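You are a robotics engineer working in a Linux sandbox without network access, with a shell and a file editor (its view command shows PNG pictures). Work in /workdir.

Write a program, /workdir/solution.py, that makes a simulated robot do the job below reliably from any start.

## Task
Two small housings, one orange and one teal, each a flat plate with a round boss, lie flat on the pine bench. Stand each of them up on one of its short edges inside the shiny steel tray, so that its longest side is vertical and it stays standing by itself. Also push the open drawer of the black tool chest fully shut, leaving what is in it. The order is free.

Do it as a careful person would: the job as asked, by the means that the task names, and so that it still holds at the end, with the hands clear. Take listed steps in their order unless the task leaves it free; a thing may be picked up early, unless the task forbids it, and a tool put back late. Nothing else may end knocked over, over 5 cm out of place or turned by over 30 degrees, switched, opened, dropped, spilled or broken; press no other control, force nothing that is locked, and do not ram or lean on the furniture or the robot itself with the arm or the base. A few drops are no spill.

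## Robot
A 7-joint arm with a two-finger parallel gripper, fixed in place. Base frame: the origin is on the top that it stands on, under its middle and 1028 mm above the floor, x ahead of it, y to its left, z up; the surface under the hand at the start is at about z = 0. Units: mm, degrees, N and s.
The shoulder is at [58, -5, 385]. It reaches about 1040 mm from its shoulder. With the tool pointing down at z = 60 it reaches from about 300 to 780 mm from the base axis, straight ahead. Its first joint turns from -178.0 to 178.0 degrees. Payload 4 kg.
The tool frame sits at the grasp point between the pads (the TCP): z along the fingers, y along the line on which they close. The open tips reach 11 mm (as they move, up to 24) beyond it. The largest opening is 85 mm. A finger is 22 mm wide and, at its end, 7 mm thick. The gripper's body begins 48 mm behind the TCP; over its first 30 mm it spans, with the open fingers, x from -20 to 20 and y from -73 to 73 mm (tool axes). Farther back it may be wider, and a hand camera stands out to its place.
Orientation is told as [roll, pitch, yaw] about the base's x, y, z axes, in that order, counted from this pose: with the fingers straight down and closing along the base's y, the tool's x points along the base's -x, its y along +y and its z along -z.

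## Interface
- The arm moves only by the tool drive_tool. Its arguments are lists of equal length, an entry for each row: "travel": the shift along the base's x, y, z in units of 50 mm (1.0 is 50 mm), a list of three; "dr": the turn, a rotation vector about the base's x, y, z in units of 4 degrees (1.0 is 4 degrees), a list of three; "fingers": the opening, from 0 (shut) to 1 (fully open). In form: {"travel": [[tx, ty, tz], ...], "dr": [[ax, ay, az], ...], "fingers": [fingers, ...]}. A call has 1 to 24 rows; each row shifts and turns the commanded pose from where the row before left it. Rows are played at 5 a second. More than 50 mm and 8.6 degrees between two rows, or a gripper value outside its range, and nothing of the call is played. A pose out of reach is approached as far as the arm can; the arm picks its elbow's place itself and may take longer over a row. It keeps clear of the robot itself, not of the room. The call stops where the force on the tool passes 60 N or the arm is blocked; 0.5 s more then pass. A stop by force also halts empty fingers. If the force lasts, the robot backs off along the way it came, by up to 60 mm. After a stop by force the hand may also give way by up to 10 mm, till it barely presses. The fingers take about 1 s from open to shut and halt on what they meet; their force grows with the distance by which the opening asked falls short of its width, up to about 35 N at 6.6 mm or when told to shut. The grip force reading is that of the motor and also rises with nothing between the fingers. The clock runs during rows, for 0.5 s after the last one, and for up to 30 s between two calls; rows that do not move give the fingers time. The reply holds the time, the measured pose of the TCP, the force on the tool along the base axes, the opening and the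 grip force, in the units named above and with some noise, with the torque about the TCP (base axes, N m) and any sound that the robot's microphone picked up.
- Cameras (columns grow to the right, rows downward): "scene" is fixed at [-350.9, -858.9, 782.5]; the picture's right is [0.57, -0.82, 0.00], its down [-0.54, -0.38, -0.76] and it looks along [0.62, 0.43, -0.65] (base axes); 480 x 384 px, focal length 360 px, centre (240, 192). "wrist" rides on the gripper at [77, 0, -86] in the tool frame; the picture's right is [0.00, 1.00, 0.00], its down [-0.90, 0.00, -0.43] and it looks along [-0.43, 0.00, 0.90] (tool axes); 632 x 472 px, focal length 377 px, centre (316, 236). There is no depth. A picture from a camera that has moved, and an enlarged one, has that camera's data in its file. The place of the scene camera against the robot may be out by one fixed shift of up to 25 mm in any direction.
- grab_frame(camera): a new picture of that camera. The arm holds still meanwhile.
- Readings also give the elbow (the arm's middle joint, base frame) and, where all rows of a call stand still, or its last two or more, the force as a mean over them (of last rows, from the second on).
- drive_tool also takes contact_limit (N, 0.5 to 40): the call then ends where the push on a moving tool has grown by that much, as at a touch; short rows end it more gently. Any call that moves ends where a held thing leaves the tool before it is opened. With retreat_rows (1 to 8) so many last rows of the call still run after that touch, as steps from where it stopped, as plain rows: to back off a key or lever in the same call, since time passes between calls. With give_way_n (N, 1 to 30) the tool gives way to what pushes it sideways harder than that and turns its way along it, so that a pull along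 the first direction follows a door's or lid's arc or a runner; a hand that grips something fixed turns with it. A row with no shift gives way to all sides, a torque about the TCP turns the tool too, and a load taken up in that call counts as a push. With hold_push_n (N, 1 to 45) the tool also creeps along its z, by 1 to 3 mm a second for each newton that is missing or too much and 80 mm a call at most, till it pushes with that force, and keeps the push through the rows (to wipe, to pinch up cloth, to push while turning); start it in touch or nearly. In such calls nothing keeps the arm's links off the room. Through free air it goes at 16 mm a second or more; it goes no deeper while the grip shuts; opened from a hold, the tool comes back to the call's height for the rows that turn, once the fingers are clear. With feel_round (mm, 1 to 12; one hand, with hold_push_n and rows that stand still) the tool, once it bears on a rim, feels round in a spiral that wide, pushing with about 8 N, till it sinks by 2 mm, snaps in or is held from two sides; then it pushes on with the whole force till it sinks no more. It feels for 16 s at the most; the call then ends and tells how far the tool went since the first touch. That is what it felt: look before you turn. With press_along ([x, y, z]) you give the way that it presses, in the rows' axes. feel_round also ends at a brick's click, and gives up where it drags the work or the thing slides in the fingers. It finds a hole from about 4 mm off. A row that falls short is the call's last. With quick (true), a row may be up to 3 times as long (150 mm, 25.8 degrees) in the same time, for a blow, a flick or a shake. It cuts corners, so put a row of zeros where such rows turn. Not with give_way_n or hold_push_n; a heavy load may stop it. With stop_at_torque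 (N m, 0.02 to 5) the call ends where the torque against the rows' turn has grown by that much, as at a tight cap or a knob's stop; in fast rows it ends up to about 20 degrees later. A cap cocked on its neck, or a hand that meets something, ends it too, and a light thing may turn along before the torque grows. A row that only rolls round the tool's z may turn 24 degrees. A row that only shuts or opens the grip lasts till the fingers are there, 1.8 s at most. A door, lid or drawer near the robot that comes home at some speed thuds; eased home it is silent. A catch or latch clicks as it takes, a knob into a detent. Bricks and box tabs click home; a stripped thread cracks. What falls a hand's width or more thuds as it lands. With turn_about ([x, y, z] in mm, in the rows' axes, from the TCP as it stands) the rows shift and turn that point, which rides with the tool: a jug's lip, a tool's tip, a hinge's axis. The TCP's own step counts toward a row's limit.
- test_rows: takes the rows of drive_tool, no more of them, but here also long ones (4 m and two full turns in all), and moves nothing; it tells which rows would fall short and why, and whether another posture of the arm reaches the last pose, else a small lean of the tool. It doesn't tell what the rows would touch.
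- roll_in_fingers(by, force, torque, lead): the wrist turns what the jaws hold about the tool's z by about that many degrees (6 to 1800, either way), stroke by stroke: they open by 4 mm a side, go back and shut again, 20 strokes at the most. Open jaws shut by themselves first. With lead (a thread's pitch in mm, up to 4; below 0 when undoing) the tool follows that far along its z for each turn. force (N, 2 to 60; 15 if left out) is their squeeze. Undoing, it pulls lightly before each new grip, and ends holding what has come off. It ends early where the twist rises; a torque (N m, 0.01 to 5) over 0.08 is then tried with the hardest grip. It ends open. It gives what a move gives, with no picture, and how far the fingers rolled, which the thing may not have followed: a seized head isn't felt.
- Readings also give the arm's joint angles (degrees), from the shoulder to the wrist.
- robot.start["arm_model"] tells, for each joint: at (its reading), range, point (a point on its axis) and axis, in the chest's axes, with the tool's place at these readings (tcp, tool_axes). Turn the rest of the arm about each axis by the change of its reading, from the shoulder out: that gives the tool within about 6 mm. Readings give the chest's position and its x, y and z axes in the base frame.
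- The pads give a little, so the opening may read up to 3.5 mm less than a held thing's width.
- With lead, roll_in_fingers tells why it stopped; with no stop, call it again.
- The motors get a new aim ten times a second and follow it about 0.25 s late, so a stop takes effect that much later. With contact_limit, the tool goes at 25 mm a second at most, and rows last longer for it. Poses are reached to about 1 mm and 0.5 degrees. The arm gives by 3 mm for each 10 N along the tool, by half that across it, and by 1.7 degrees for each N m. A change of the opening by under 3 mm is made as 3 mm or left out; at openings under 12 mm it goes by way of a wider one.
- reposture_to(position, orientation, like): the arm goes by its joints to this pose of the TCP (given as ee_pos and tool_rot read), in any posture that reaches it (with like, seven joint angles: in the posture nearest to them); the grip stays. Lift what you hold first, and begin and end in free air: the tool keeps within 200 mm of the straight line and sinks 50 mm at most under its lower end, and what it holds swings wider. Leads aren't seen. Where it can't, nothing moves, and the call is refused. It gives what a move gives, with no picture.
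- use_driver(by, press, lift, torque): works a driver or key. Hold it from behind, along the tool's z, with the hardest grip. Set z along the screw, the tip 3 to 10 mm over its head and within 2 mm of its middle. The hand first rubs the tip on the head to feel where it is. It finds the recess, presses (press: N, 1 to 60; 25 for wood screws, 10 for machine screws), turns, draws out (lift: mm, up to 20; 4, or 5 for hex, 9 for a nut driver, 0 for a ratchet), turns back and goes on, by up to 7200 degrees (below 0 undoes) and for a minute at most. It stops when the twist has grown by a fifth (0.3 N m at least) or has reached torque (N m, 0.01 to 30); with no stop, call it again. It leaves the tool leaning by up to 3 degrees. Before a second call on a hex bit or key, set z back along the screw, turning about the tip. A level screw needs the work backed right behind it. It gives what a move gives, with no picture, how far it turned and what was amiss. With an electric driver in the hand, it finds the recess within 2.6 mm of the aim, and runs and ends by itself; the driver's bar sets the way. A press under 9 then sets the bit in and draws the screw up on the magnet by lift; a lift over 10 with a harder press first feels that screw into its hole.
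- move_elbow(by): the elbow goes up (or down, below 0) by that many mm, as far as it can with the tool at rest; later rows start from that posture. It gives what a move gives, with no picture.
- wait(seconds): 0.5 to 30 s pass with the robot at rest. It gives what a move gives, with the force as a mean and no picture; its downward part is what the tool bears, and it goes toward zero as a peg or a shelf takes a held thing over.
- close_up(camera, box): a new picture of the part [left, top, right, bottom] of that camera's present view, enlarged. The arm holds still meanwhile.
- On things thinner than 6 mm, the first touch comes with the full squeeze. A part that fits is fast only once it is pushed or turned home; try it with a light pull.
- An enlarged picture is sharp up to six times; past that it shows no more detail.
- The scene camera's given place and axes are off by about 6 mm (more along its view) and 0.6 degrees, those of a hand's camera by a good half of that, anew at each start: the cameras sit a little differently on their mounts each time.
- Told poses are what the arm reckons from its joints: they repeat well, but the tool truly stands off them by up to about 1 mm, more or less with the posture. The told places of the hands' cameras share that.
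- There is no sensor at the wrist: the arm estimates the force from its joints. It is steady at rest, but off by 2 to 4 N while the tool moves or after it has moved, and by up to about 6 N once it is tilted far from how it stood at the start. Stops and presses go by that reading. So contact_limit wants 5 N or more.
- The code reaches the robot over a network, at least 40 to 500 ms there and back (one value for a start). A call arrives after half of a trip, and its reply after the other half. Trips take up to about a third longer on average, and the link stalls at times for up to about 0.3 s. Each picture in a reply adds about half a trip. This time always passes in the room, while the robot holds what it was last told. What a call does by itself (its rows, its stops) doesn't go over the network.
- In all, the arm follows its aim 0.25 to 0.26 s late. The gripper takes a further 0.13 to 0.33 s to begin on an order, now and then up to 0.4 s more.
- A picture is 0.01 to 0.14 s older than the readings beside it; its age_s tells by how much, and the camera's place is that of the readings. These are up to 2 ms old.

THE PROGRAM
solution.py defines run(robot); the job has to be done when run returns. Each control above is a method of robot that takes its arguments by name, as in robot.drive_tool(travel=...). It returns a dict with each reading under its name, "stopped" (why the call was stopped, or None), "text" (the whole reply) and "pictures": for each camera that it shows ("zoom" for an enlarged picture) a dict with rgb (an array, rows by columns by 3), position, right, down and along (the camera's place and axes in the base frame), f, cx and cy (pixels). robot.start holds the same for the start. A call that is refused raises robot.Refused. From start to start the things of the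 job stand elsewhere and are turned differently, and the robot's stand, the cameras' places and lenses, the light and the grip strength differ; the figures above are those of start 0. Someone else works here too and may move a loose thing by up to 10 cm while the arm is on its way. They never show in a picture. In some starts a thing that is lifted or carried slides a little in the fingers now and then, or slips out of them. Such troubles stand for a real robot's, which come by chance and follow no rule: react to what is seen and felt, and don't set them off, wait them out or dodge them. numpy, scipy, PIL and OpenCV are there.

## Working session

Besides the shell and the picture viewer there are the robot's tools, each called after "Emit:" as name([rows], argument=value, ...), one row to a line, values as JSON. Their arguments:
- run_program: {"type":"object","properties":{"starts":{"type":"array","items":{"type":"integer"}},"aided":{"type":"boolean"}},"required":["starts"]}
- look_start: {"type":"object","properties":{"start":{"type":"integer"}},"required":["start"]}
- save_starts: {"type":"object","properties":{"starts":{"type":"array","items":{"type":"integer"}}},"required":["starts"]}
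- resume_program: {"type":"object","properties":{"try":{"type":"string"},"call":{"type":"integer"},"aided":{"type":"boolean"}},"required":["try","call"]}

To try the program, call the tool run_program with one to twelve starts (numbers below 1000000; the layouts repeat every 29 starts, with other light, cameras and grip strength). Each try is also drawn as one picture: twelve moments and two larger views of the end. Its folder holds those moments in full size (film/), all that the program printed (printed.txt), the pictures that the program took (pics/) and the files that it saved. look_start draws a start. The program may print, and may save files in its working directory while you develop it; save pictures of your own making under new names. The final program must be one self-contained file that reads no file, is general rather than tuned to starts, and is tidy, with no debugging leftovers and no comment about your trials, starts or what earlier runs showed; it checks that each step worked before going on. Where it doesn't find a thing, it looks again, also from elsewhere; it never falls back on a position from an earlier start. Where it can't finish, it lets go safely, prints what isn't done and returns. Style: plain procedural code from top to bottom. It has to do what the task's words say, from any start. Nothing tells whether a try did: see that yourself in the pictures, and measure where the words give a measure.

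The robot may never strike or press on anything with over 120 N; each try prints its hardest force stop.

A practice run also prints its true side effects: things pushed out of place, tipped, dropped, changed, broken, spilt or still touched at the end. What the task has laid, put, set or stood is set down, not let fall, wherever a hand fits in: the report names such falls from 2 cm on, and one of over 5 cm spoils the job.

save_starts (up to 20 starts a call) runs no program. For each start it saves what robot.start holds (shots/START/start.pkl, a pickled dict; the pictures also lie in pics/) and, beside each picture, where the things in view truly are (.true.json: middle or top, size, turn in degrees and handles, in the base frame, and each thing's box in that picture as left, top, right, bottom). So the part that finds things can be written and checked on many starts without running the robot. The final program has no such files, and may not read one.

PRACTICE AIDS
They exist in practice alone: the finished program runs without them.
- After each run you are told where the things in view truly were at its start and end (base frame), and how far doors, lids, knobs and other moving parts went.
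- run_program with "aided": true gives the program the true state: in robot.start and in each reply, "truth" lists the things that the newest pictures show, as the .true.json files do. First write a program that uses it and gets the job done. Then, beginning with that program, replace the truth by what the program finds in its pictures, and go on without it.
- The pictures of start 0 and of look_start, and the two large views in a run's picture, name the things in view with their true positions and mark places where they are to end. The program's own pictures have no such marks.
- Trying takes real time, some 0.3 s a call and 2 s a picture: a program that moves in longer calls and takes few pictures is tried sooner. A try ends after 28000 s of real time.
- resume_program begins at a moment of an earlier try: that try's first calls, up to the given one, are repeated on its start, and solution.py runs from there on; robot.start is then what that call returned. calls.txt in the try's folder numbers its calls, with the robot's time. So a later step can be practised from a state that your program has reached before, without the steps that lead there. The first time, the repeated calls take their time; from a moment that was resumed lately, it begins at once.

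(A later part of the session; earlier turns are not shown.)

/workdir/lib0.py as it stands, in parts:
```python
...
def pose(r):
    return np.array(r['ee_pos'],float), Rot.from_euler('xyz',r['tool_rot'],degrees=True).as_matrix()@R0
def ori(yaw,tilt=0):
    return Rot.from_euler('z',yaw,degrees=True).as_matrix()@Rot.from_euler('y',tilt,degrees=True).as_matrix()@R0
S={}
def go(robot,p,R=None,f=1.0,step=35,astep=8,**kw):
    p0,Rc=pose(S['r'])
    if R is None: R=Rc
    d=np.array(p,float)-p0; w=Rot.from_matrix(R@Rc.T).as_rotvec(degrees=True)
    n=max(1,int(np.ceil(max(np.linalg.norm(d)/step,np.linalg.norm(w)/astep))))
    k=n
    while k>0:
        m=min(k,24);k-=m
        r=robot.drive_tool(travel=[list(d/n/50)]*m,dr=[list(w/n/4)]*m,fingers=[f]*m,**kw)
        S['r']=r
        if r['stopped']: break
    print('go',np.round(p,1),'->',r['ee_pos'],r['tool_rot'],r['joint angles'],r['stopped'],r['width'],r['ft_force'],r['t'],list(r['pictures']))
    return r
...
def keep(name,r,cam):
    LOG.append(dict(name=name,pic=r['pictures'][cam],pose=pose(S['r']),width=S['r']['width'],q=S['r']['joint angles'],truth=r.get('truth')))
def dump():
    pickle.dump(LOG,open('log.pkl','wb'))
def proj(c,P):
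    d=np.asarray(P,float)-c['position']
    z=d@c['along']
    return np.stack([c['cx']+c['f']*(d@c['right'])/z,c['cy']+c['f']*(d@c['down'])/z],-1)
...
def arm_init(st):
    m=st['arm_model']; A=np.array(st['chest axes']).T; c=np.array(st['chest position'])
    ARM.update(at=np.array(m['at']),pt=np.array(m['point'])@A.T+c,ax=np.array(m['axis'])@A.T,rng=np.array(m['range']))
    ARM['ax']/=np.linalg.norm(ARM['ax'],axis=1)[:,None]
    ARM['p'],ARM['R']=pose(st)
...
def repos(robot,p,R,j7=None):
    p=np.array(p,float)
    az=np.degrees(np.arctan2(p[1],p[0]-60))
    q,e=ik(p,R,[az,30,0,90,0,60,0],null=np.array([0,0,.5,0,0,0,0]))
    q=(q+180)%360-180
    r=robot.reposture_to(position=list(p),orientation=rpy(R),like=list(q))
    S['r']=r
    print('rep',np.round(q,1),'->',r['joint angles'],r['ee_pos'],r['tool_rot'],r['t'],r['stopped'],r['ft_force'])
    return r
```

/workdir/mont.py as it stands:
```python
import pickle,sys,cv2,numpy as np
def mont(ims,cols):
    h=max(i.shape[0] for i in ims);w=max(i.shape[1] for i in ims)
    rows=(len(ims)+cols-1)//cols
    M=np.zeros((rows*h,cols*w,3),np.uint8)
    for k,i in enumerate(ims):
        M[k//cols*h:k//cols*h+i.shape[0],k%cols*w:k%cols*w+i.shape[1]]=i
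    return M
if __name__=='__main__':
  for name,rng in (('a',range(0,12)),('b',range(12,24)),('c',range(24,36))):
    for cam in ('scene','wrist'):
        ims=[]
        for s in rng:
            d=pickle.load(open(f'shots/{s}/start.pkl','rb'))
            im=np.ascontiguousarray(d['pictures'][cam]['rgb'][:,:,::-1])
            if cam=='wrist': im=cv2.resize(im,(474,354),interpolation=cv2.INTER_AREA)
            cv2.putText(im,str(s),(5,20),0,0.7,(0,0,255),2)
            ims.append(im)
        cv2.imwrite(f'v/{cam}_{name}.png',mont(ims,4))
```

```bash
cd /workdir; cat > t1.py <<'E'
import pickle,cv2,numpy as np
from mont import mont
from lib0 import *
L=pickle.load(open('runs/004_start2/log.pkl','rb'))
ims=[]
for k,l in enumerate([l for l in L if l['name'].startswith('hand')]):
    if k==5: continue
    c=l['pic'];p,R=l['pose']
    ax=R[:,1] if k in(0,1,2,4) else R[:,0]
    s=2.2
    U,V=np.meshgrid(np.arange(-110,110,1/s),np.arange(-230,50,1/s))
    uv=proj(c,p+U[...,None]*ax+V[...,None]*R[:,2]).astype(np.float32)
    im=cv2.remap(np.ascontiguousarray(c['rgb'][:,:,::-1]),uv[...,0]-.5,uv[...,1]-.5,cv2.INTER_CUBIC)
    im=((im/255.)**0.6*255).astype(np.uint8)
    for x in range(-100,110,20):
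        cv2.line(im,(int((x+110)*s),0),(int((x+110)*s),2000),(0,200,0) if x else (0,0,255),1);cv2.putText(im,str(x),(int((x+110)*s),12),0,.35,(255,0,0))
    for y in range(-220,50,20):
        cv2.line(im,(0,int((y+230)*s)),(2000,int((y+230)*s)),(0,200,0) if y else (0,0,255),1);cv2.putText(im,str(y),(0,int((y+230)*s)),0,.35,(255,0,0))
    ims.append(im)
cv2.imwrite('v/a.png',mont(ims[:4],4))
E
python3 t1.py
```

```text
(no output)
```

View /workdir/v/a.png

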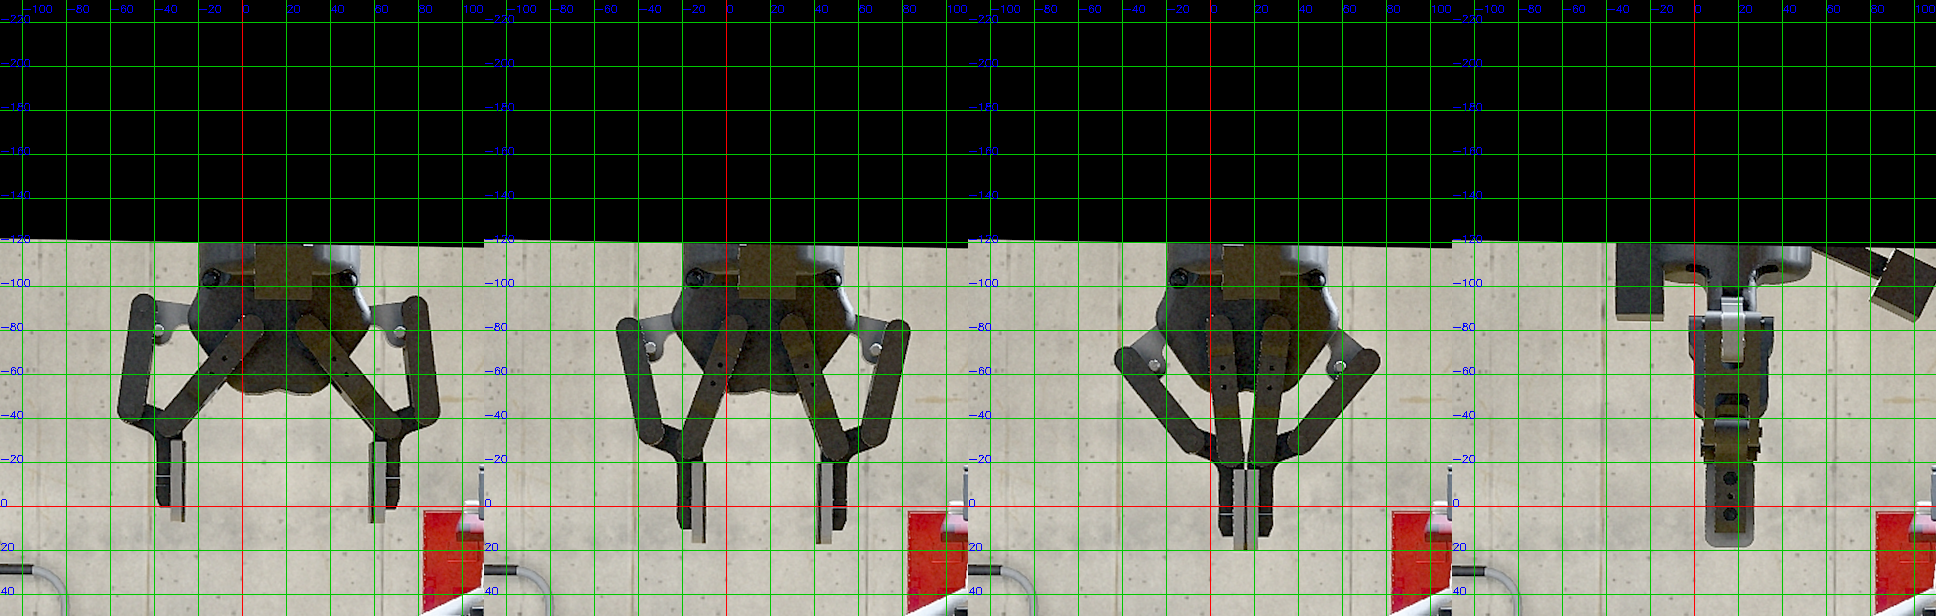

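```bash
cd /workdir; cat > truth.py <<'E'
import json,pickle,numpy as np
def things(s):
    T={}
    for c in ('scene','wrist'):
        for t in json.load(open(f'/workdir/shots/{s}/pics/000_{c}.true.json'))['things']:
            if 'top' not in t: T.setdefault(t['name'],t)
    return T
def room(s):
    """room frame: origin at tray centre, x = drawer shutting direction"""
    d=things(s%29)['tool chest tape drawer']
    a=np.radians(round(np.degrees(np.arctan2(-d['axis'][1],-d['axis'][0]))))
    R=np.array([[np.cos(a),-np.sin(a),0],[np.sin(a),np.cos(a),0],[0,0,1]])
    o=np.array(d['handles'][0])-R@[-122,-470,73]
    return o,R,np.degrees(a)
E
cat > t1.py <<'E'
from truth import *
for s in range(29):
    o,R,a=room(s);T=things(s)
    f=lambda n:(np.round(R.T@(T[n]['centre']-o))[:2].astype(int).tolist(),int((T[n]['yaw']-a)%180), int(np.hypot(*T[n]['centre'][:2])))
    print(s,np.round(R.T@-o)[:2],a,f('orange printed housing'),f('teal printed housing'))
for s,pts in ((7,[(150,100),(165,300)]),(11,[(281,100),(281,300)])):
    o,R,a=room(s);c=pickle.load(open(f'shots/{s}/start.pkl','rb'))['pictures']['scene']
    for u,v in pts:
        d=R.T@(c['along']+(u-240)/c['f']*c['right']+(v-192)/c['f']*c['down'])
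        print(s,R.T@(c['position']-o),d/-d[2])
E
python3 t1.py
cat lib0.py > solution.py; cat >> solution.py <<'E'
def run(robot):
    S['r']=robot.start; arm_init(robot.start)
    p,R=pose(robot.start)
    go(robot,[p[0],p[1],420])
    a0=np.degrees(np.arctan2(p[1],p[0]))
    azs=[-65,-22,22,65]
    if a0>0: azs=azs[::-1]
    for az in azs:
        P=[60+400*np.cos(np.radians(az)),400*np.sin(np.radians(az)),440]
        repos(robot,P,ori(az+180,25))
        z=robot.grab_frame(camera='wrist'); keep(f'sv{az}',z,'wrist')
    dump()
E
```

```text
0 [-270.  410.] 0.0 ([185, 278], 174, 473) ([-188, 151], 90, 271)
1 [-320.  461.] 45.0 ([-108, 237], 125, 308) ([-26, 311], 61, 330)
2 [-320.  260.] 45.0 ([-81, 388], 95, 271) ([156, -13], 144, 548)
3 [-270.  410.] 0.0 ([-34, 253], 171, 283) ([-124, 139], 40, 307)
4 [-321.  460.] 45.0 ([-126, 89], 83, 418) ([-66, 323], 74, 289)
5 [-320.  410.] 45.0 ([-65, 115], 12, 389) ([96, 209], 163, 461)
6 [-320.  360.] 45.0 ([83, 271], 142, 412) ([-51, 111], 55, 367)
7 [-320.  360.] 90.0 ([248, 68], 44, 638) ([-53, 292], 169, 275)
8 [-321.  310.] 45.0 ([-20, 264], 165, 304) ([182, -32], 164, 607)
9 [-321.  310.] 45.0 ([51, 265], 114, 374) ([-43, 213], 145, 294)
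10 [-321.  460.] 45.0 ([-139, 188], 28, 327) ([22, 347], 4, 360)
11 [-320.  410.] 45.0 ([-64, 144], 95, 369) ([147, 65], 24, 580)
12 [-320.  360.] 45.0 ([80, 299], 10, 404) ([-36, 229], 60, 312)
13 [-270.  410.] 0.0 ([-98, 178], 131, 288) ([106, 321], 3, 386)
14 [-270.  410.] 45.0 ([68, 309], 161, 352) ([-124, -8], 87, 442)
15 [-320.  410.] 45.0 ([195, 88], 94, 607) ([-99, 195], 174, 308)
16 [-320.  360.] 45.0 ([241, 65], 69, 633) ([-22, 128], 119, 377)
17 [-320.  460.] 0.0 ([-15, 252], 18, 369) ([-202, 224], 5, 263)
18 [-320.  410.] 45.0 ([226, 316], 108, 553) ([-46, 108], 73, 407)
19 [-320.  360.] 45.0 ([-53, 183], 83, 320) ([168, 277], 163, 494)
20 [-320.  360.] 45.0 ([184, 74], 166, 579) ([-194, 26], 19, 356)
21 [-320.  410.] 45.0 ([132, 316], 9, 461) ([-42, 297], 16, 299)
22 [-320.  460.] 90.0 ([-45, 365], 36, 290) ([53, 119], 109, 505)
23 [-320.  460.] 0.0 ([165, 266], 94, 522) ([-130, 258], 99, 277)
24 [-320.  360.] 0.0 ([-75, 197], 89, 294) ([-136, 100], 90, 318)
25 [-321.  310.] 45.0 ([270, 350], 5, 591) ([113, 306], 136, 434)
26 [-270.  360.] 45.0 ([208, 86], 164, 551) ([123, 263], 39, 405)
27 [-270.  410.] 45.0 ([136, 282], 102, 426) ([-143, 77], 173, 355)
28 [-270.  360.] 45.0 ([205, 302], 143, 478) ([44, 307], 127, 319)
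7 [  42.7 -225.9 1110.1] [-0.21944034  0.4248904  -1.        ]
7 [  42.7 -225.9 1110.1] [-0.22611448 -0.15314487 -1.        ]
11 [  42.54374798 -114.67884245 1067.6       ] [-0.14387885 -0.27533905 -1.        ]
11 [  42.54374798 -114.67884245 1067.6       ] [-0.14429741  0.33224669 -1.        ]
```

```bash
cd /workdir; cp solution.py survey0.py; cat lib0.py > solution.py; cat >> solution.py <<'E'
def run(robot):
    S['r']=robot.start; arm_init(robot.start)
    for P,yaw in (([-100,-600,480],110),([100,-600,420],110)):
        repos(robot,[50,-550,400],ori(yaw,60))
        go(robot,P,ori(yaw,150))
        z=robot.grab_frame(camera='wrist'); keep(f'up',z,'wrist')
    dump()
E
```

```text
(no output)
```

Emit:
run_program(starts=[17])

```text
start 17: the program ran to its end; ended at 17 s after 6 calls; force stops 0; side effects: none; picture: runs/005_start17/film.png
truly, at the start (base frame, mm): orange printed housing middle [305.0, -208.0, 10.0], turned -162.0 degrees; screw tray top [320.0, -460.0, 4.0], turned 180.0 degrees; teal printed housing middle [118.0, -236.0, 10.0], turned 5.0 degrees; tool chest tape drawer middle [333.0, -930.0, 38.0], slid to 120.0 (shut 0.0, open 242.0)
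truly, at the end (base frame, mm): orange printed housing middle [305.0, -208.0, 10.0], turned -162.0 degrees; screw tray top [320.0, -460.0, 4.0], turned 180.0 degrees; teal printed housing middle [118.0, -236.0, 10.0], turned 5.0 degrees; tool chest tape drawer middle [333.0, -930.0, 38.0], slid to 120.0 (shut 0.0, open 242.0); red tape roll middle [291.0, -660.0, 30.0], turned -88.0 degrees
truly, parts that move: tool chest tape drawer slides from 0 (shut) to 242 (open) mm: 120 at the start, 120 to 120 on the way, 120 at the end
rep [-1.091e+02  1.490e+01 -1.000e-01  1.239e+02  7.210e+01 -3.490e+01
 -4.640e+01] -> [-109.8, 15.0, -1.0, 124.0, 71.5, -34.8, -45.9] [50.1, -550.5, 399.8] [-0.2, 60.1, 109.7] 5.6 None [-2.2, -0.4, -0.4]
go [-100 -600  480] -> [-100.8, -599.3, 480.5] [179.7, 30.2, -70.4] [-137.4, 81.0, -37.2, 87.8, 68.7, -111.3, 5.5] None 85.3 [-2.9, 2.0, -2.5] 8.7 []
rep [-1.091e+02  1.490e+01 -1.000e-01  1.239e+02  7.210e+01 -3.490e+01
 -4.640e+01] -> [-109.6, 14.8, -0.9, 123.9, 71.8, -34.5, -46.2] [50.4, -550.0, 400.4] [0.0, 60.0, 109.9] 13.7 None [-1.4, -1.1, -0.2]
go [ 100 -600  420] -> [99.2, -600.3, 419.0] [179.8, 29.7, -70.1] [-116.8, 89.5, -38.4, 91.5, 68.0, -117.5, 29.9] None 85.3 [-3.3, 2.1, -2.5] 16.9 []
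```

```bash
cd /workdir; cp survey0.py solution.py; cat > t1.py <<'E'
import pickle,cv2,numpy as np
from mont import mont
L=pickle.load(open('runs/005_start17/log.pkl','rb'))
cv2.imwrite('v/a.png',mont([l['pic']['rgb'][:,:,::-1] for l in L],2))
for l in L: print({k:v for k,v in l['pic'].items() if k!='rgb'})
E
python3 t1.py
```

```text
{'position': array([-137.7, -496.3,  445.1]), 'right': array([-0.9411, -0.3379,  0.0032]), 'down': array([ 0.1876, -0.5305, -0.8267]), 'along': array([ 0.281 , -0.7775,  0.5626]), 'f': 376.8, 'cx': 316.0, 'cy': 236.0, 'age_s': 0.027}
{'position': array([  61.8, -497.8,  382.6]), 'right': array([-0.9394, -0.3431,  0.0026]), 'down': array([ 0.1933, -0.5354, -0.8221]), 'along': array([ 0.2834, -0.7718,  0.5693]), 'f': 376.8, 'cx': 316.0, 'cy': 236.0, 'age_s': 0.024}
```

View /workdir/v/a.png

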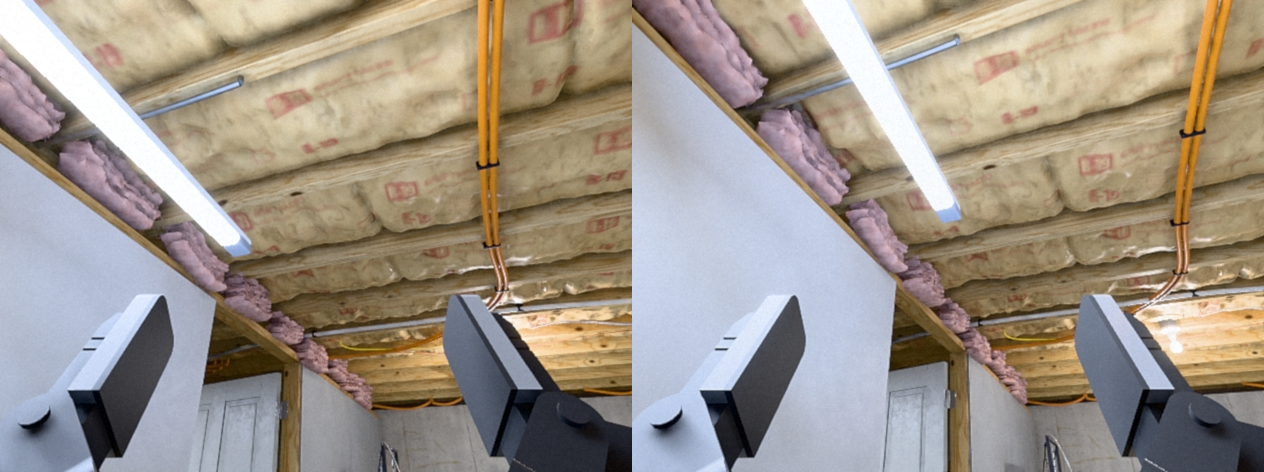

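```bash
cd /workdir; cat >> truth.py <<'E'
def ray(c,u,v):
    d=c['along']+(u-c['cx'])/c['f']*c['right']+(v-c['cy'])/c['f']*c['down']
    return d/np.linalg.norm(d)
def tri(obs):
    A=np.zeros((3,3));b=np.zeros(3)
    for c,u,v in obs:
        d=ray(c,u,v);M=np.eye(3)-np.outer(d,d);A+=M;b+=M@c['position']
    return np.linalg.solve(A,b)
E
python3 -c "
from truth import *
L=pickle.load(open('runs/005_start17/log.pkl','rb'))
print(tri([(L[0]['pic'],240,253),(L[1]['pic'],317,220)]))"
```

```text
[  311.94947179 -1184.91128053   937.00229595]
```

Emit:
run_program(starts=[0,7,31,25])

```text
start 0: the program ran to its end; ended at 21 s after 9 calls; force stops 0; side effects: none; picture: runs/006_start0/film.png
truly, at the start (base frame, mm): orange printed housing middle [455.0, -132.0, 10.0], turned 174.0 degrees; screw tray top [270.0, -410.0, 4.0], turned 180.0 degrees; teal printed housing middle [82.0, -259.0, 10.0], turned 90.0 degrees; tool chest tape drawer middle [283.0, -880.0, 38.0], slid to 120.0 (shut 0.0, open 242.0); blue tape roll middle [569.0, -178.0, 390.0], turned -93.0 degrees; tape measure middle [450.0, -250.0, 33.0], turned -150.0 degrees; teal tape roll middle [568.0, -97.0, 390.0], turned -88.0 degrees; rubber mallet middle [610.0, -191.0, 626.0], turned 179.0 degrees; spanner middle [610.0, -114.0, 491.0], turned 168.0 degrees; green tape roll middle [569.0, -18.0, 390.0], turned -94.0 degrees; screw tray middle [270.0, -410.0, 20.0], turned 180.0 degrees; yellow tape roll middle [567.0, 61.0, 390.0], turned -90.0 degrees; pliers middle [408.0, 7.0, 8.0], turned -170.0 degrees; forty grit flap disc middle [359.0, -653.0, 26.0], turned -89.0 degrees
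truly, at the end (base frame, mm): orange printed housing middle [455.0, -132.0, 10.0], turned 174.0 degrees; screw tray top [270.0, -410.0, 4.0], turned 180.0 degrees; teal printed housing middle [82.0, -259.0, 10.0], turned 90.0 degrees; tool chest tape drawer middle [283.0, -880.0, 38.0], slid to 120.0 (shut 0.0, open 242.0); red tape roll middle [568.0, 220.0, 390.0], turned -90.0 degrees; orange tape roll middle [570.0, 138.0, 390.0], turned -95.0 degrees
truly, parts that move: tool chest tape drawer slides from 0 (shut) to 242 (open) mm: 120 at the start, 120 to 120 on the way, 120 at the end
go [ 478.8 -308.8  420. ] -> [479.1, -308.0, 420.8] [-0.1, 0.0, -0.1] [-26.3, 29.6, 18.5, 65.1, -9.0, 86.5, -137.0] None 85.2 [-0.1, 0.6, 0.2] 1.7 []
rep [-65.3  -4.7  -0.  110.1  -0.2  49.6   0.5] -> [-64.1, -4.6, 0.8, 110.0, 0.3, 49.8, -0.1] [229.1, -362.0, 440.4] [0.2, 24.9, 115.2] 9.7 None [-0.6, 0.9, -1.5]
rep [-22.3  -4.7  -0.  110.1  -0.2  49.6   0.4] -> [-22.4, -4.8, -0.1, 110.4, -0.1, 49.2, 0.3] [430.3, -149.5, 440.0] [0.0, 25.2, 158.0] 13.4 None [-0.4, -1.0, 0.4]
rep [ 21.7  -4.7  -0.  110.1  -0.2  49.6   0.4] -> [21.0, -4.4, -1.0, 109.8, 0.2, 49.8, 0.0] [431.3, 150.6, 439.8] [0.2, 24.8, -157.9] 16.9 None [0.9, -2.4, 1.7]
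rep [ 64.7  -4.6  -0.  110.1  -0.2  49.6   0.5] -> [60.8, -4.6, -3.8, 110.1, -0.6, 49.3, 0.5] [228.5, 362.9, 439.8] [-0.1, 25.1, -115.2] 20.4 None [0.1, -1.5, 2.9]

start 7: the program ran to its end; ended at 18 s after 9 calls; force stops 0; side effects: none; picture: runs/006_start7/film.png
truly, at the start (base frame, mm): orange printed housing middle [292.0, 568.0, 10.0], turned -46.0 degrees; screw tray top [360.0, 320.0, 4.0], turned -90.0 degrees; teal printed housing middle [68.0, 267.0, 10.0], turned -101.0 degrees; tool chest tape drawer middle [830.0, 333.0, 38.0], slid to 120.0 (shut 0.0, open 242.0); tape measure middle [200.0, 500.0, 33.0], turned -60.0 degrees; blue tape roll middle [128.0, 619.0, 390.0], turned -3.0 degrees; screw tray middle [360.0, 320.0, 20.0], turned -90.0 degrees; red tape roll middle [560.0, 291.0, 30.0], turned 2.0 degrees; rubber mallet middle [141.0, 660.0, 626.0], turned -91.0 degrees; orange tape roll middle [639.0, 284.0, 30.0], turned -1.0 degrees
truly, at the end (base frame, mm): orange printed housing middle [292.0, 568.0, 10.0], turned -46.0 degrees; screw tray top [360.0, 320.0, 4.0], turned -90.0 degrees; teal printed housing middle [68.0, 267.0, 10.0], turned -101.0 degrees; tool chest tape drawer middle [830.0, 333.0, 38.0], slid to 120.0 (shut 0.0, open 242.0)
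truly, parts that move: tool chest tape drawer slides from 0 (shut) to 242 (open) mm: 120 at the start, 120 to 120 on the way, 120 at the end
go [318.9 440.  420. ] -> [318.7, 439.8, 420.2] [0.0, 0.0, 0.0] [53.4, 28.5, -10.6, 66.7, 5.0, 85.2, 116.8] None 85.1 [-0.2, -0.9, -0.7] 1.8 []
rep [ 64.7  -4.6  -0.  110.1  -0.2  49.6   0.4] -> [61.6, -4.7, -2.7, 110.1, -0.7, 49.4, 1.0] [229.2, 362.4, 440.0] [0.0, 25.2, -115.0] 8.6 None [1.1, -2.0, 0.3]
rep [ 21.6  -4.6  -0.  110.1  -0.2  49.6   0.4] -> [25.9, -4.8, 4.0, 110.3, 0.1, 49.4, 0.2] [430.4, 149.3, 439.7] [-0.2, 25.1, -158.1] 11.6 None [0.8, -2.6, 0.9]
rep [-22.4  -4.6  -0.  110.1  -0.2  49.6   0.5] -> [-21.8, -4.6, 0.9, 110.1, -0.6, 49.6, 1.0] [430.4, -150.9, 439.9] [-0.3, 25.0, 157.9] 14.7 None [0.0, -1.3, -0.5]
rep [-65.4  -4.6  -0.  110.1  -0.2  49.6   0.4] -> [-63.6, -4.7, 1.5, 110.2, 0.1, 49.4, 0.0] [229.0, -362.5, 439.9] [0.0, 25.1, 114.9] 17.8 None [1.3, -1.4, -0.6]

start 31: the program ran to its end; ended at 18 s after 9 calls; force stops 0; side effects: none; picture: runs/006_start31/film.png
truly, at the start (base frame, mm): orange printed housing middle [78.0, 260.0, 10.0], turned 140.0 degrees; screw tray top [410.0, 43.0, 4.0], turned -135.0 degrees; teal printed housing middle [529.0, 144.0, 10.0], turned -171.0 degrees; tool chest tape drawer middle [752.0, -280.0, 38.0], slid to 120.0 (shut 0.0, open 242.0); red tape roll middle [531.0, -119.0, 30.0], turned -43.0 degrees; screw tray middle [410.0, 43.0, 20.0], turned -135.0 degrees; orange tape roll middle [582.0, -180.0, 30.0], turned -46.0 degrees; forty grit flap disc middle [645.0, -66.0, 26.0], turned -44.0 degrees; yellow tape roll middle [638.0, -231.0, 30.0], turned -46.0 degrees; tool chest socket drawer middle [841.0, -191.0, 254.0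], slid to 0.0 (shut 0.0, open 242.0); tool chest lid middle [877.0, -155.0, 362.0], turned to -0.0 degrees (shut 0.0, open 80.0); tool chest wrench drawer middle [841.0, -191.0, 204.0], slid to 0.0 (shut 0.0, open 242.0)
truly, at the end (base frame, mm): orange printed housing middle [78.0, 260.0, 10.0], turned 140.0 degrees; screw tray top [410.0, 43.0, 4.0], turned -135.0 degrees; teal printed housing middle [529.0, 144.0, 10.0], turned -171.0 degrees; tool chest tape drawer middle [752.0, -280.0, 38.0], slid to 120.0 (shut 0.0, open 242.0); teal tape roll middle [399.0, 475.0, 390.0], turned -43.0 degrees; green tape roll middle [344.0, 532.0, 390.0], turned -49.0 degrees; blue tape roll middle [457.0, 418.0, 390.0], turned -48.0 degrees; spanner middle [441.0, 492.0, 491.0], turned -147.0 degrees; rubber mallet middle [495.0, 438.0, 626.0], turned -136.0 degrees; spanner middle [280.0, 655.0, 491.0], turned -149.0 degrees; pliers middle [212.0, 435.0, 8.0], turned -125.0 degrees
truly, parts that move: tool chest tape drawer slides from 0 (shut) to 242 (open) mm: 120 at the start, 120 to 120 on the way, 120 at the end; tool chest socket drawer slides from 0 (shut) to 242 (open) mm: 0 at the start, 0 to 0 on the way, 0 at the end; tool chest lid turns from 0 (shut) to 80 (open) degrees: -0 at the start, -0 to -0 on the way, -0 at the end; tool chest wrench drawer slides from 0 (shut) to 242 (open) mm: 0 at the start, 0 to 0 on the way, 0 at the end
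go [454.6 -68.8 420. ] -> [454.4, -69.2, 420.9] [0.0, -0.1, 0.1] [36.4, 19.1, 64.4, 90.7, -17.4, 81.1, -150.6] None 85.2 [-1.2, 0.2, -0.3] 1.0 []
rep [-6.53e+01 -4.60e+00 -0.00e+00  1.10e+02 -1.00e-01  4.95e+01  4.00e-01] -> [-61.5, -4.7, 3.4, 110.1, 0.5, 49.5, -0.6] [229.1, -362.6, 440.5] [0.0, 25.1, 114.7] 9.3 None [0.5, 0.4, -2.0]
rep [-2.23e+01 -4.60e+00 -0.00e+00  1.10e+02 -1.00e-01  4.95e+01  4.00e-01] -> [-25.0, -4.5, -2.6, 109.9, -0.5, 49.7, 0.7] [430.7, -149.1, 440.2] [0.0, 24.9, 158.1] 12.1 None [-1.4, -0.8, -0.2]
rep [ 2.170e+01 -4.600e+00 -0.000e+00  1.101e+02 -1.000e-01  4.950e+01
  4.000e-01] -> [18.0, -4.6, -3.8, 110.1, -0.2, 49.3, 0.2] [430.4, 150.8, 440.2] [0.2, 25.2, -158.1] 14.9 None [0.8, 0.2, -1.1]
rep [ 6.470e+01 -4.600e+00 -0.000e+00  1.101e+02 -1.000e-01  4.950e+01
  4.000e-01] -> [60.0, -4.5, -4.6, 109.9, -0.4, 49.6, 0.7] [229.0, 362.8, 440.2] [0.3, 25.0, -114.8] 17.7 None [-0.2, 0.5, 0.3]

start 25: the program ran to its end; ended at 19 s after 9 calls; force stops 0; side effects: none; picture: runs/006_start25/film.png
truly, at the start (base frame, mm): orange printed housing middle [389.0, 446.0, 10.0], turned -130.0 degrees; screw tray top [445.0, 7.0, 4.0], turned -135.0 degrees; teal printed housing middle [310.0, 304.0, 10.0], turned -179.0 degrees; tool chest tape drawer middle [787.0, -316.0, 38.0], slid to 120.0 (shut 0.0, open 242.0); screw tray middle [445.0, 7.0, 20.0], turned -135.0 degrees; red tape roll middle [567.0, -155.0, 30.0], turned -43.0 degrees; tape measure middle [459.0, 248.0, 33.0], turned -105.0 degrees; orange tape roll middle [617.0, -215.0, 30.0], turned -46.0 degrees; blue tape roll middle [492.0, 383.0, 390.0], turned -48.0 degrees; yellow tape roll middle [673.0, -266.0, 30.0], turned -46.0 degrees; tool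 chest socket drawer middle [877.0, -226.0, 254.0], slid to 0.0 (shut 0.0, open 242.0); tool chest wrench drawer middle [877.0, -226.0, 204.0], slid to 0.0 (shut 0.0, open 242.0); teal tape roll middle [435.0, 440.0, 390.0], turned -43.0 degrees; tool chest bit drawer middle [877.0, -226.0, 154.0], slid to 0.0 (shut 0.0, open 242.0); tool chest lid middle [913.0, -190.0, 362.0], turned to -0.0 degrees (shut 0.0, open 80.0); rubber mallet middle [531.0, 403.0, 626.0], turned -136.0 degrees
truly, at the end (base frame, mm): orange printed housing middle [389.0, 446.0, 10.0], turned -130.0 degrees; screw tray top [445.0, 7.0, 4.0], turned -135.0 degrees; teal printed housing middle [310.0, 304.0, 10.0], turned -179.0 degrees; tool chest tape drawer middle [787.0, -316.0, 38.0], slid to 120.0 (shut 0.0, open 242.0)
truly, parts that move: tool chest tape drawer slides from 0 (shut) to 242 (open) mm: 120 at the start, 120 to 120 on the way, 120 at the end; tool chest socket drawer slides from 0 (shut) to 242 (open) mm: 0 at the start, 0 to 0 on the way, 0 at the end; tool chest wrench drawer slides from 0 (shut) to 242 (open) mm: 0 at the start, 0 to 0 on the way, 0 at the end; tool chest bit drawer slides from 0 (shut) to 242 (open) mm: 0 at the start, 0 to 0 on the way, 0 at the end; tool chest lid turns from 0 (shut) to 80 (open) degrees: -0 at the start, -0 to -0 on the way, -0 at the end
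go [542.7  37.2 420. ] -> [542.3, 36.5, 420.3] [0.1, -0.2, 0.2] [-29.1, 37.1, -65.3, 71.9, 33.3, 90.2, 149.5] None 85.3 [-1.9, -1.3, 0.7] 1.6 []
rep [ 6.470e+01 -4.600e+00 -0.000e+00  1.101e+02 -1.000e-01  4.950e+01
  3.000e-01] -> [59.8, -4.5, -4.4, 109.8, -0.8, 49.7, 1.3] [229.2, 362.8, 440.5] [0.2, 25.0, -114.7] 9.8 None [-1.8, -1.2, -1.2]
rep [ 2.18e+01 -4.60e+00 -0.00e+00  1.10e+02 -1.00e-01  4.95e+01  3.00e-01] -> [26.2, -4.7, 4.5, 110.2, -0.1, 49.5, 0.5] [431.2, 149.8, 440.2] [-0.3, 25.1, -158.0] 12.7 None [-3.0, -0.1, -3.4]
rep [-2.22e+01 -4.60e+00 -0.00e+00  1.10e+02 -1.00e-01  4.95e+01  3.00e-01] -> [-17.1, -4.8, 5.1, 110.2, 0.0, 49.5, 0.4] [430.8, -150.2, 440.2] [-0.3, 25.1, 158.0] 15.5 None [-0.1, 1.5, -0.7]
rep [-6.52e+01 -4.60e+00 -0.00e+00  1.10e+02 -1.00e-01  4.95e+01  2.00e-01] -> [-63.8, -4.6, 1.6, 110.1, -0.3, 49.6, 0.3] [228.6, -362.7, 439.7] [-0.3, 25.0, 114.6] 18.4 None [0.7, 0.4, -3.3]
```

```bash
cd /workdir; cat > t1.py <<'E'
import pickle,cv2,numpy as np
from mont import mont
ims=[]
for s in (0,7,31,25):
    L=pickle.load(open(f'runs/006_start{s}/log.pkl','rb'))
    L.sort(key=lambda l:int(l['name'][2:]))
    ims+=[cv2.resize(l['pic']['rgb'][:,:,::-1],(474,354),interpolation=cv2.INTER_AREA) for l in L[::-1]]
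cv2.imwrite('v/a.png',mont(ims,4))
E
python3 t1.py
```

```text
(no output)
```

View /workdir/v/a.png

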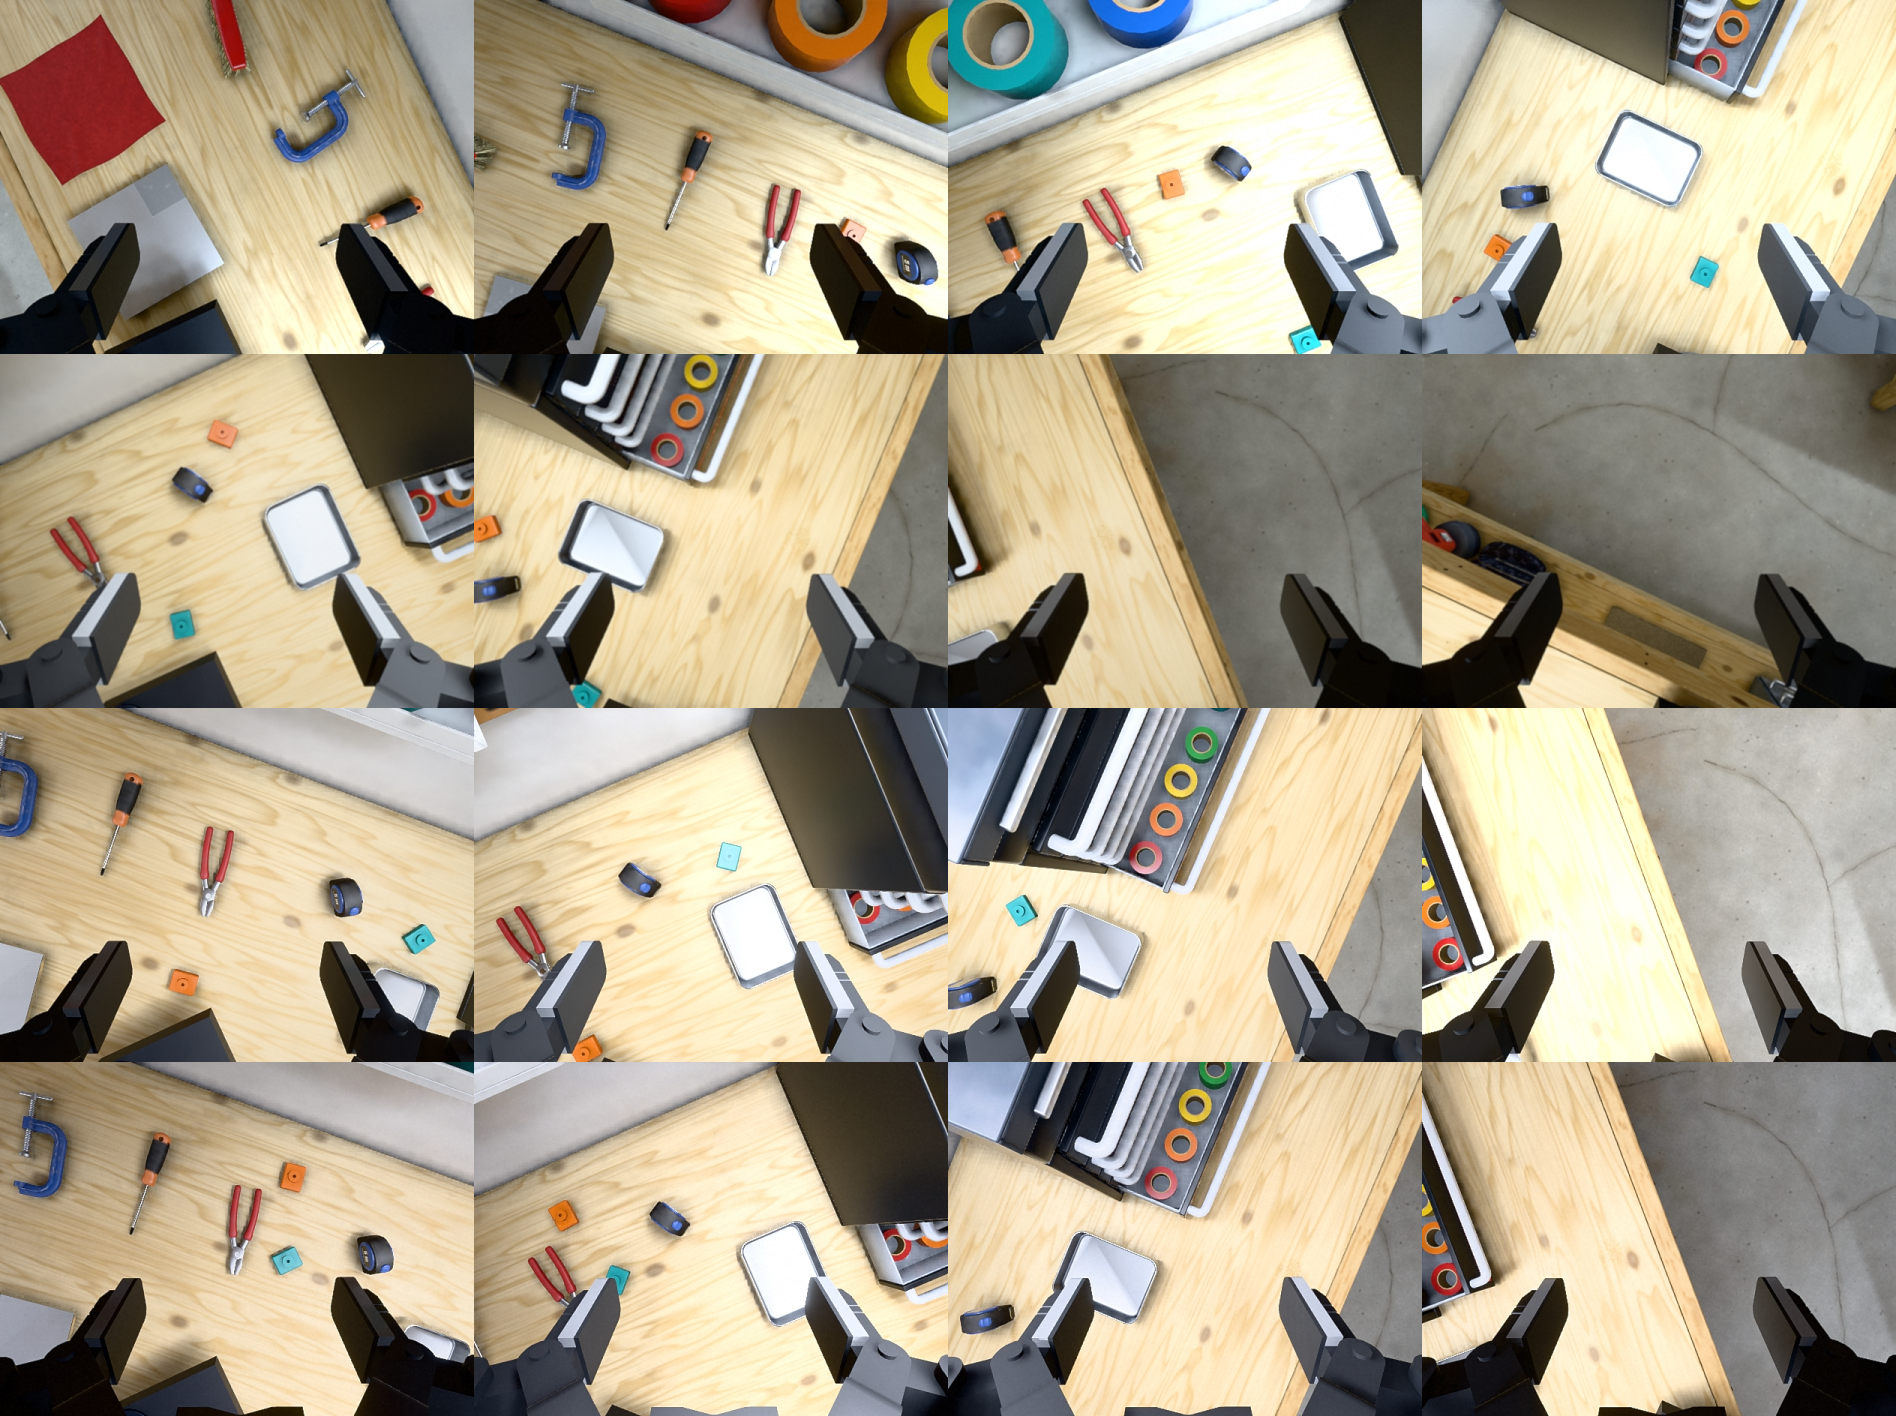

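```bash
cd /workdir; sed -i "s/^    print('go'/    if 0: print('go'/; s/^    print('rep'/    if 0: print('rep'/" lib0.py; cat lib0.py > solution.py; cat >> solution.py <<'E'
def run(robot):
    S['r']=robot.start; arm_init(robot.start)
    a=np.radians(45);Rr=np.array([[np.cos(a),-np.sin(a),0],[np.sin(a),np.cos(a),0],[0,0,1]]);o=np.array([481.,-28,0])
    def view(name,cam,yaw,tilt,zoom=None):
        R=ori(yaw+45+180,tilt); P=o+Rr@cam-R@[77,0,-86.5]
        repos(robot,P,R)
        S['r']=robot.wait(seconds=0.5)
        z=robot.grab_frame(camera='wrist'); keep(name,z,'wrist')
        if zoom is not None:
            u,v=proj(z['pictures']['wrist'],o+Rr@zoom)
            z=robot.close_up(camera='wrist',box=[int(u-79),int(v-59),int(u+79),int(v+59)]); keep(name+'z',z,'zoom')
    go(robot,[400,-100,400])
    view('top',[-60,-120,500],-45,25,[-110,-160,60])
    view('side',[-100,150,200],-90,80,[-110,-160,60])
    view('front',[-380,-260,300],0,80,[-110,-160,60])
    go(robot,[400,-100,400])
    view('tray',[0,40,300],-45,25)
    view('h',[-22,128,250],-45,25,[-22,128,10])
    view('h2',[-22+60,128+60,90],-135,80,[-22,128,10])
    dump()
E
```

```text
(no output)
```

Emit:
run_program(starts=[16])

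```text
start 16: the program crashed; ended at 52 s after 18 calls; force stops 0; side effects: none; picture: runs/007_start16/film.png
truly, at the start (base frame, mm): orange printed housing middle [605.0, 188.0, 10.0], turned 114.0 degrees; screw tray top [481.0, -28.0, 4.0], turned -135.0 degrees; teal printed housing middle [375.0, 47.0, 10.0], turned 164.0 degrees; tool chest tape drawer middle [823.0, -351.0, 38.0], slid to 120.0 (shut 0.0, open 242.0); tape measure middle [495.0, 212.0, 33.0], turned -105.0 degrees; screw tray middle [481.0, -28.0, 20.0], turned -135.0 degrees; red tape roll middle [602.0, -190.0, 30.0], turned -43.0 degrees
truly, at the end (base frame, mm): orange printed housing middle [605.0, 188.0, 10.0], turned 114.0 degrees; screw tray top [530.0, -29.0, 4.0], turned -129.0 degrees; teal printed housing middle [375.0, 47.0, 10.0], turned 164.0 degrees; tool chest tape drawer middle [822.0, -351.0, 38.0], slid to 120.5 (shut 0.0, open 242.0); screw tray middle [530.0, -29.0, 20.0], turned -129.0 degrees; tape measure middle [495.0, 212.0, 33.0], turned -105.0 degrees; red tape roll middle [602.0, -191.0, 30.0], turned -43.0 degrees; forty grit flap disc middle [716.0, -138.0, 26.0], turned -44.0 degrees; orange tape roll middle [652.0, -251.0, 30.0], turned -46.0 degrees; pliers middle [283.0, 364.0, 8.0], turned -125.0 degrees; yellow tape roll middle [708.0, -302.0, 30.0], turned -46.0 degrees
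truly, parts that move: tool chest tape drawer slides from 0 (shut) to 242 (open) mm: 120 at the start, 120 to 120.5 on the way, 120.5 at the end
Traceback (most recent call last):
  File "solution.py", line 85, in run
    view('h',[-22,128,250],-45,25,[-22,128,10])
    ~~~~^^^^^^^^^^^^^^^^^^^^^^^^^^^^^^^^^^^^^^^
  File "solution.py", line 73, in view
    repos(robot,P,R)
    ~~~~~^^^^^^^^^^^
  File "solution.py", line 64, in repos
    r=robot.reposture_to(position=list(p),orientation=rpy(R),like=list(q))
Refused: it found no way there; nothing moved
```

View /workdir/runs/007_start16/film.png

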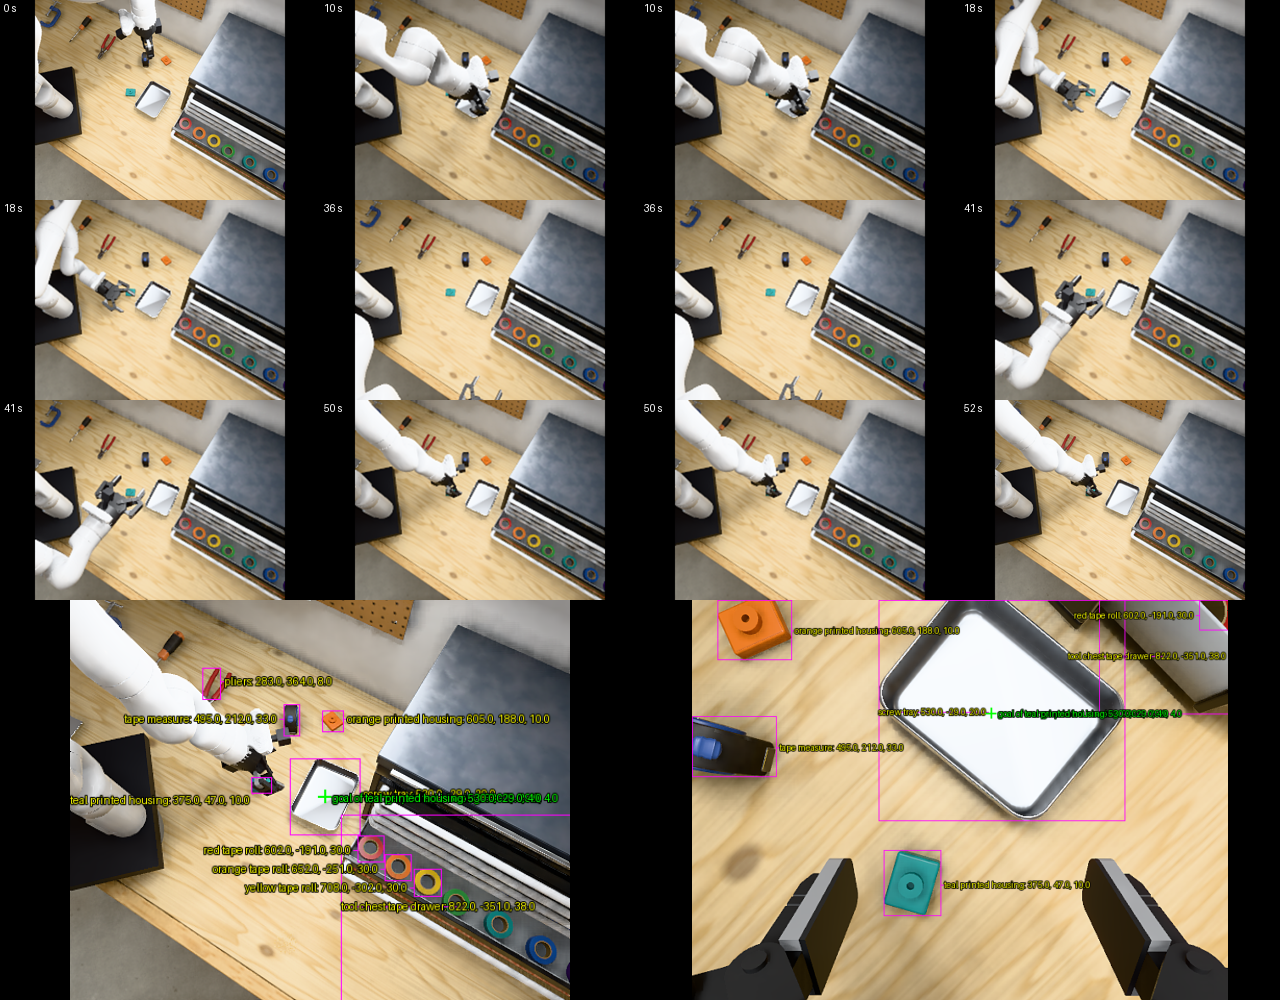

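```bash
cd /workdir; cat runs/007_start16/calls.txt | tr '\n' ';'; ls runs/007_start16/pics/*.png runs/007_start16/film; python3 -c "
import glob,cv2
from mont import mont
cv2.imwrite('v/a.png',mont([cv2.imread(f) for f in sorted(glob.glob('runs/007_start16/pics/*.png')) if '000' not in f][:9],3))"
```

```text
1 2.0 s drive_tool;2 9.6 s reposture_to;3 10.9 s wait;4 11.1 s grab_frame;5 11.6 s close_up;6 18.5 s reposture_to;7 19.7 s wait;8 20.0 s grab_frame;9 20.4 s close_up;10 35.8 s reposture_to;11 37.1 s wait;12 37.4 s grab_frame;13 37.8 s close_up;14 41.0 s drive_tool;15 49.9 s reposture_to;16 51.2 s wait;17 51.5 s grab_frame;runs/007_start16/pics/000_scene.png
runs/007_start16/pics/000_wrist.png
runs/007_start16/pics/005_wrist.png
runs/007_start16/pics/006_zoom.png
runs/007_start16/pics/010_wrist.png
runs/007_start16/pics/011_zoom.png
runs/007_start16/pics/015_wrist.png
runs/007_start16/pics/016_zoom.png
runs/007_start16/pics/022_wrist.png

runs/007_start16/film:
00_0s.png
01_10s.png
02_10s.png
03_18s.png
04_18s.png
05_36s.png
06_36s.png
07_41s.png
08_41s.png
09_50s.png
10_50s.png
11_52s.png
```

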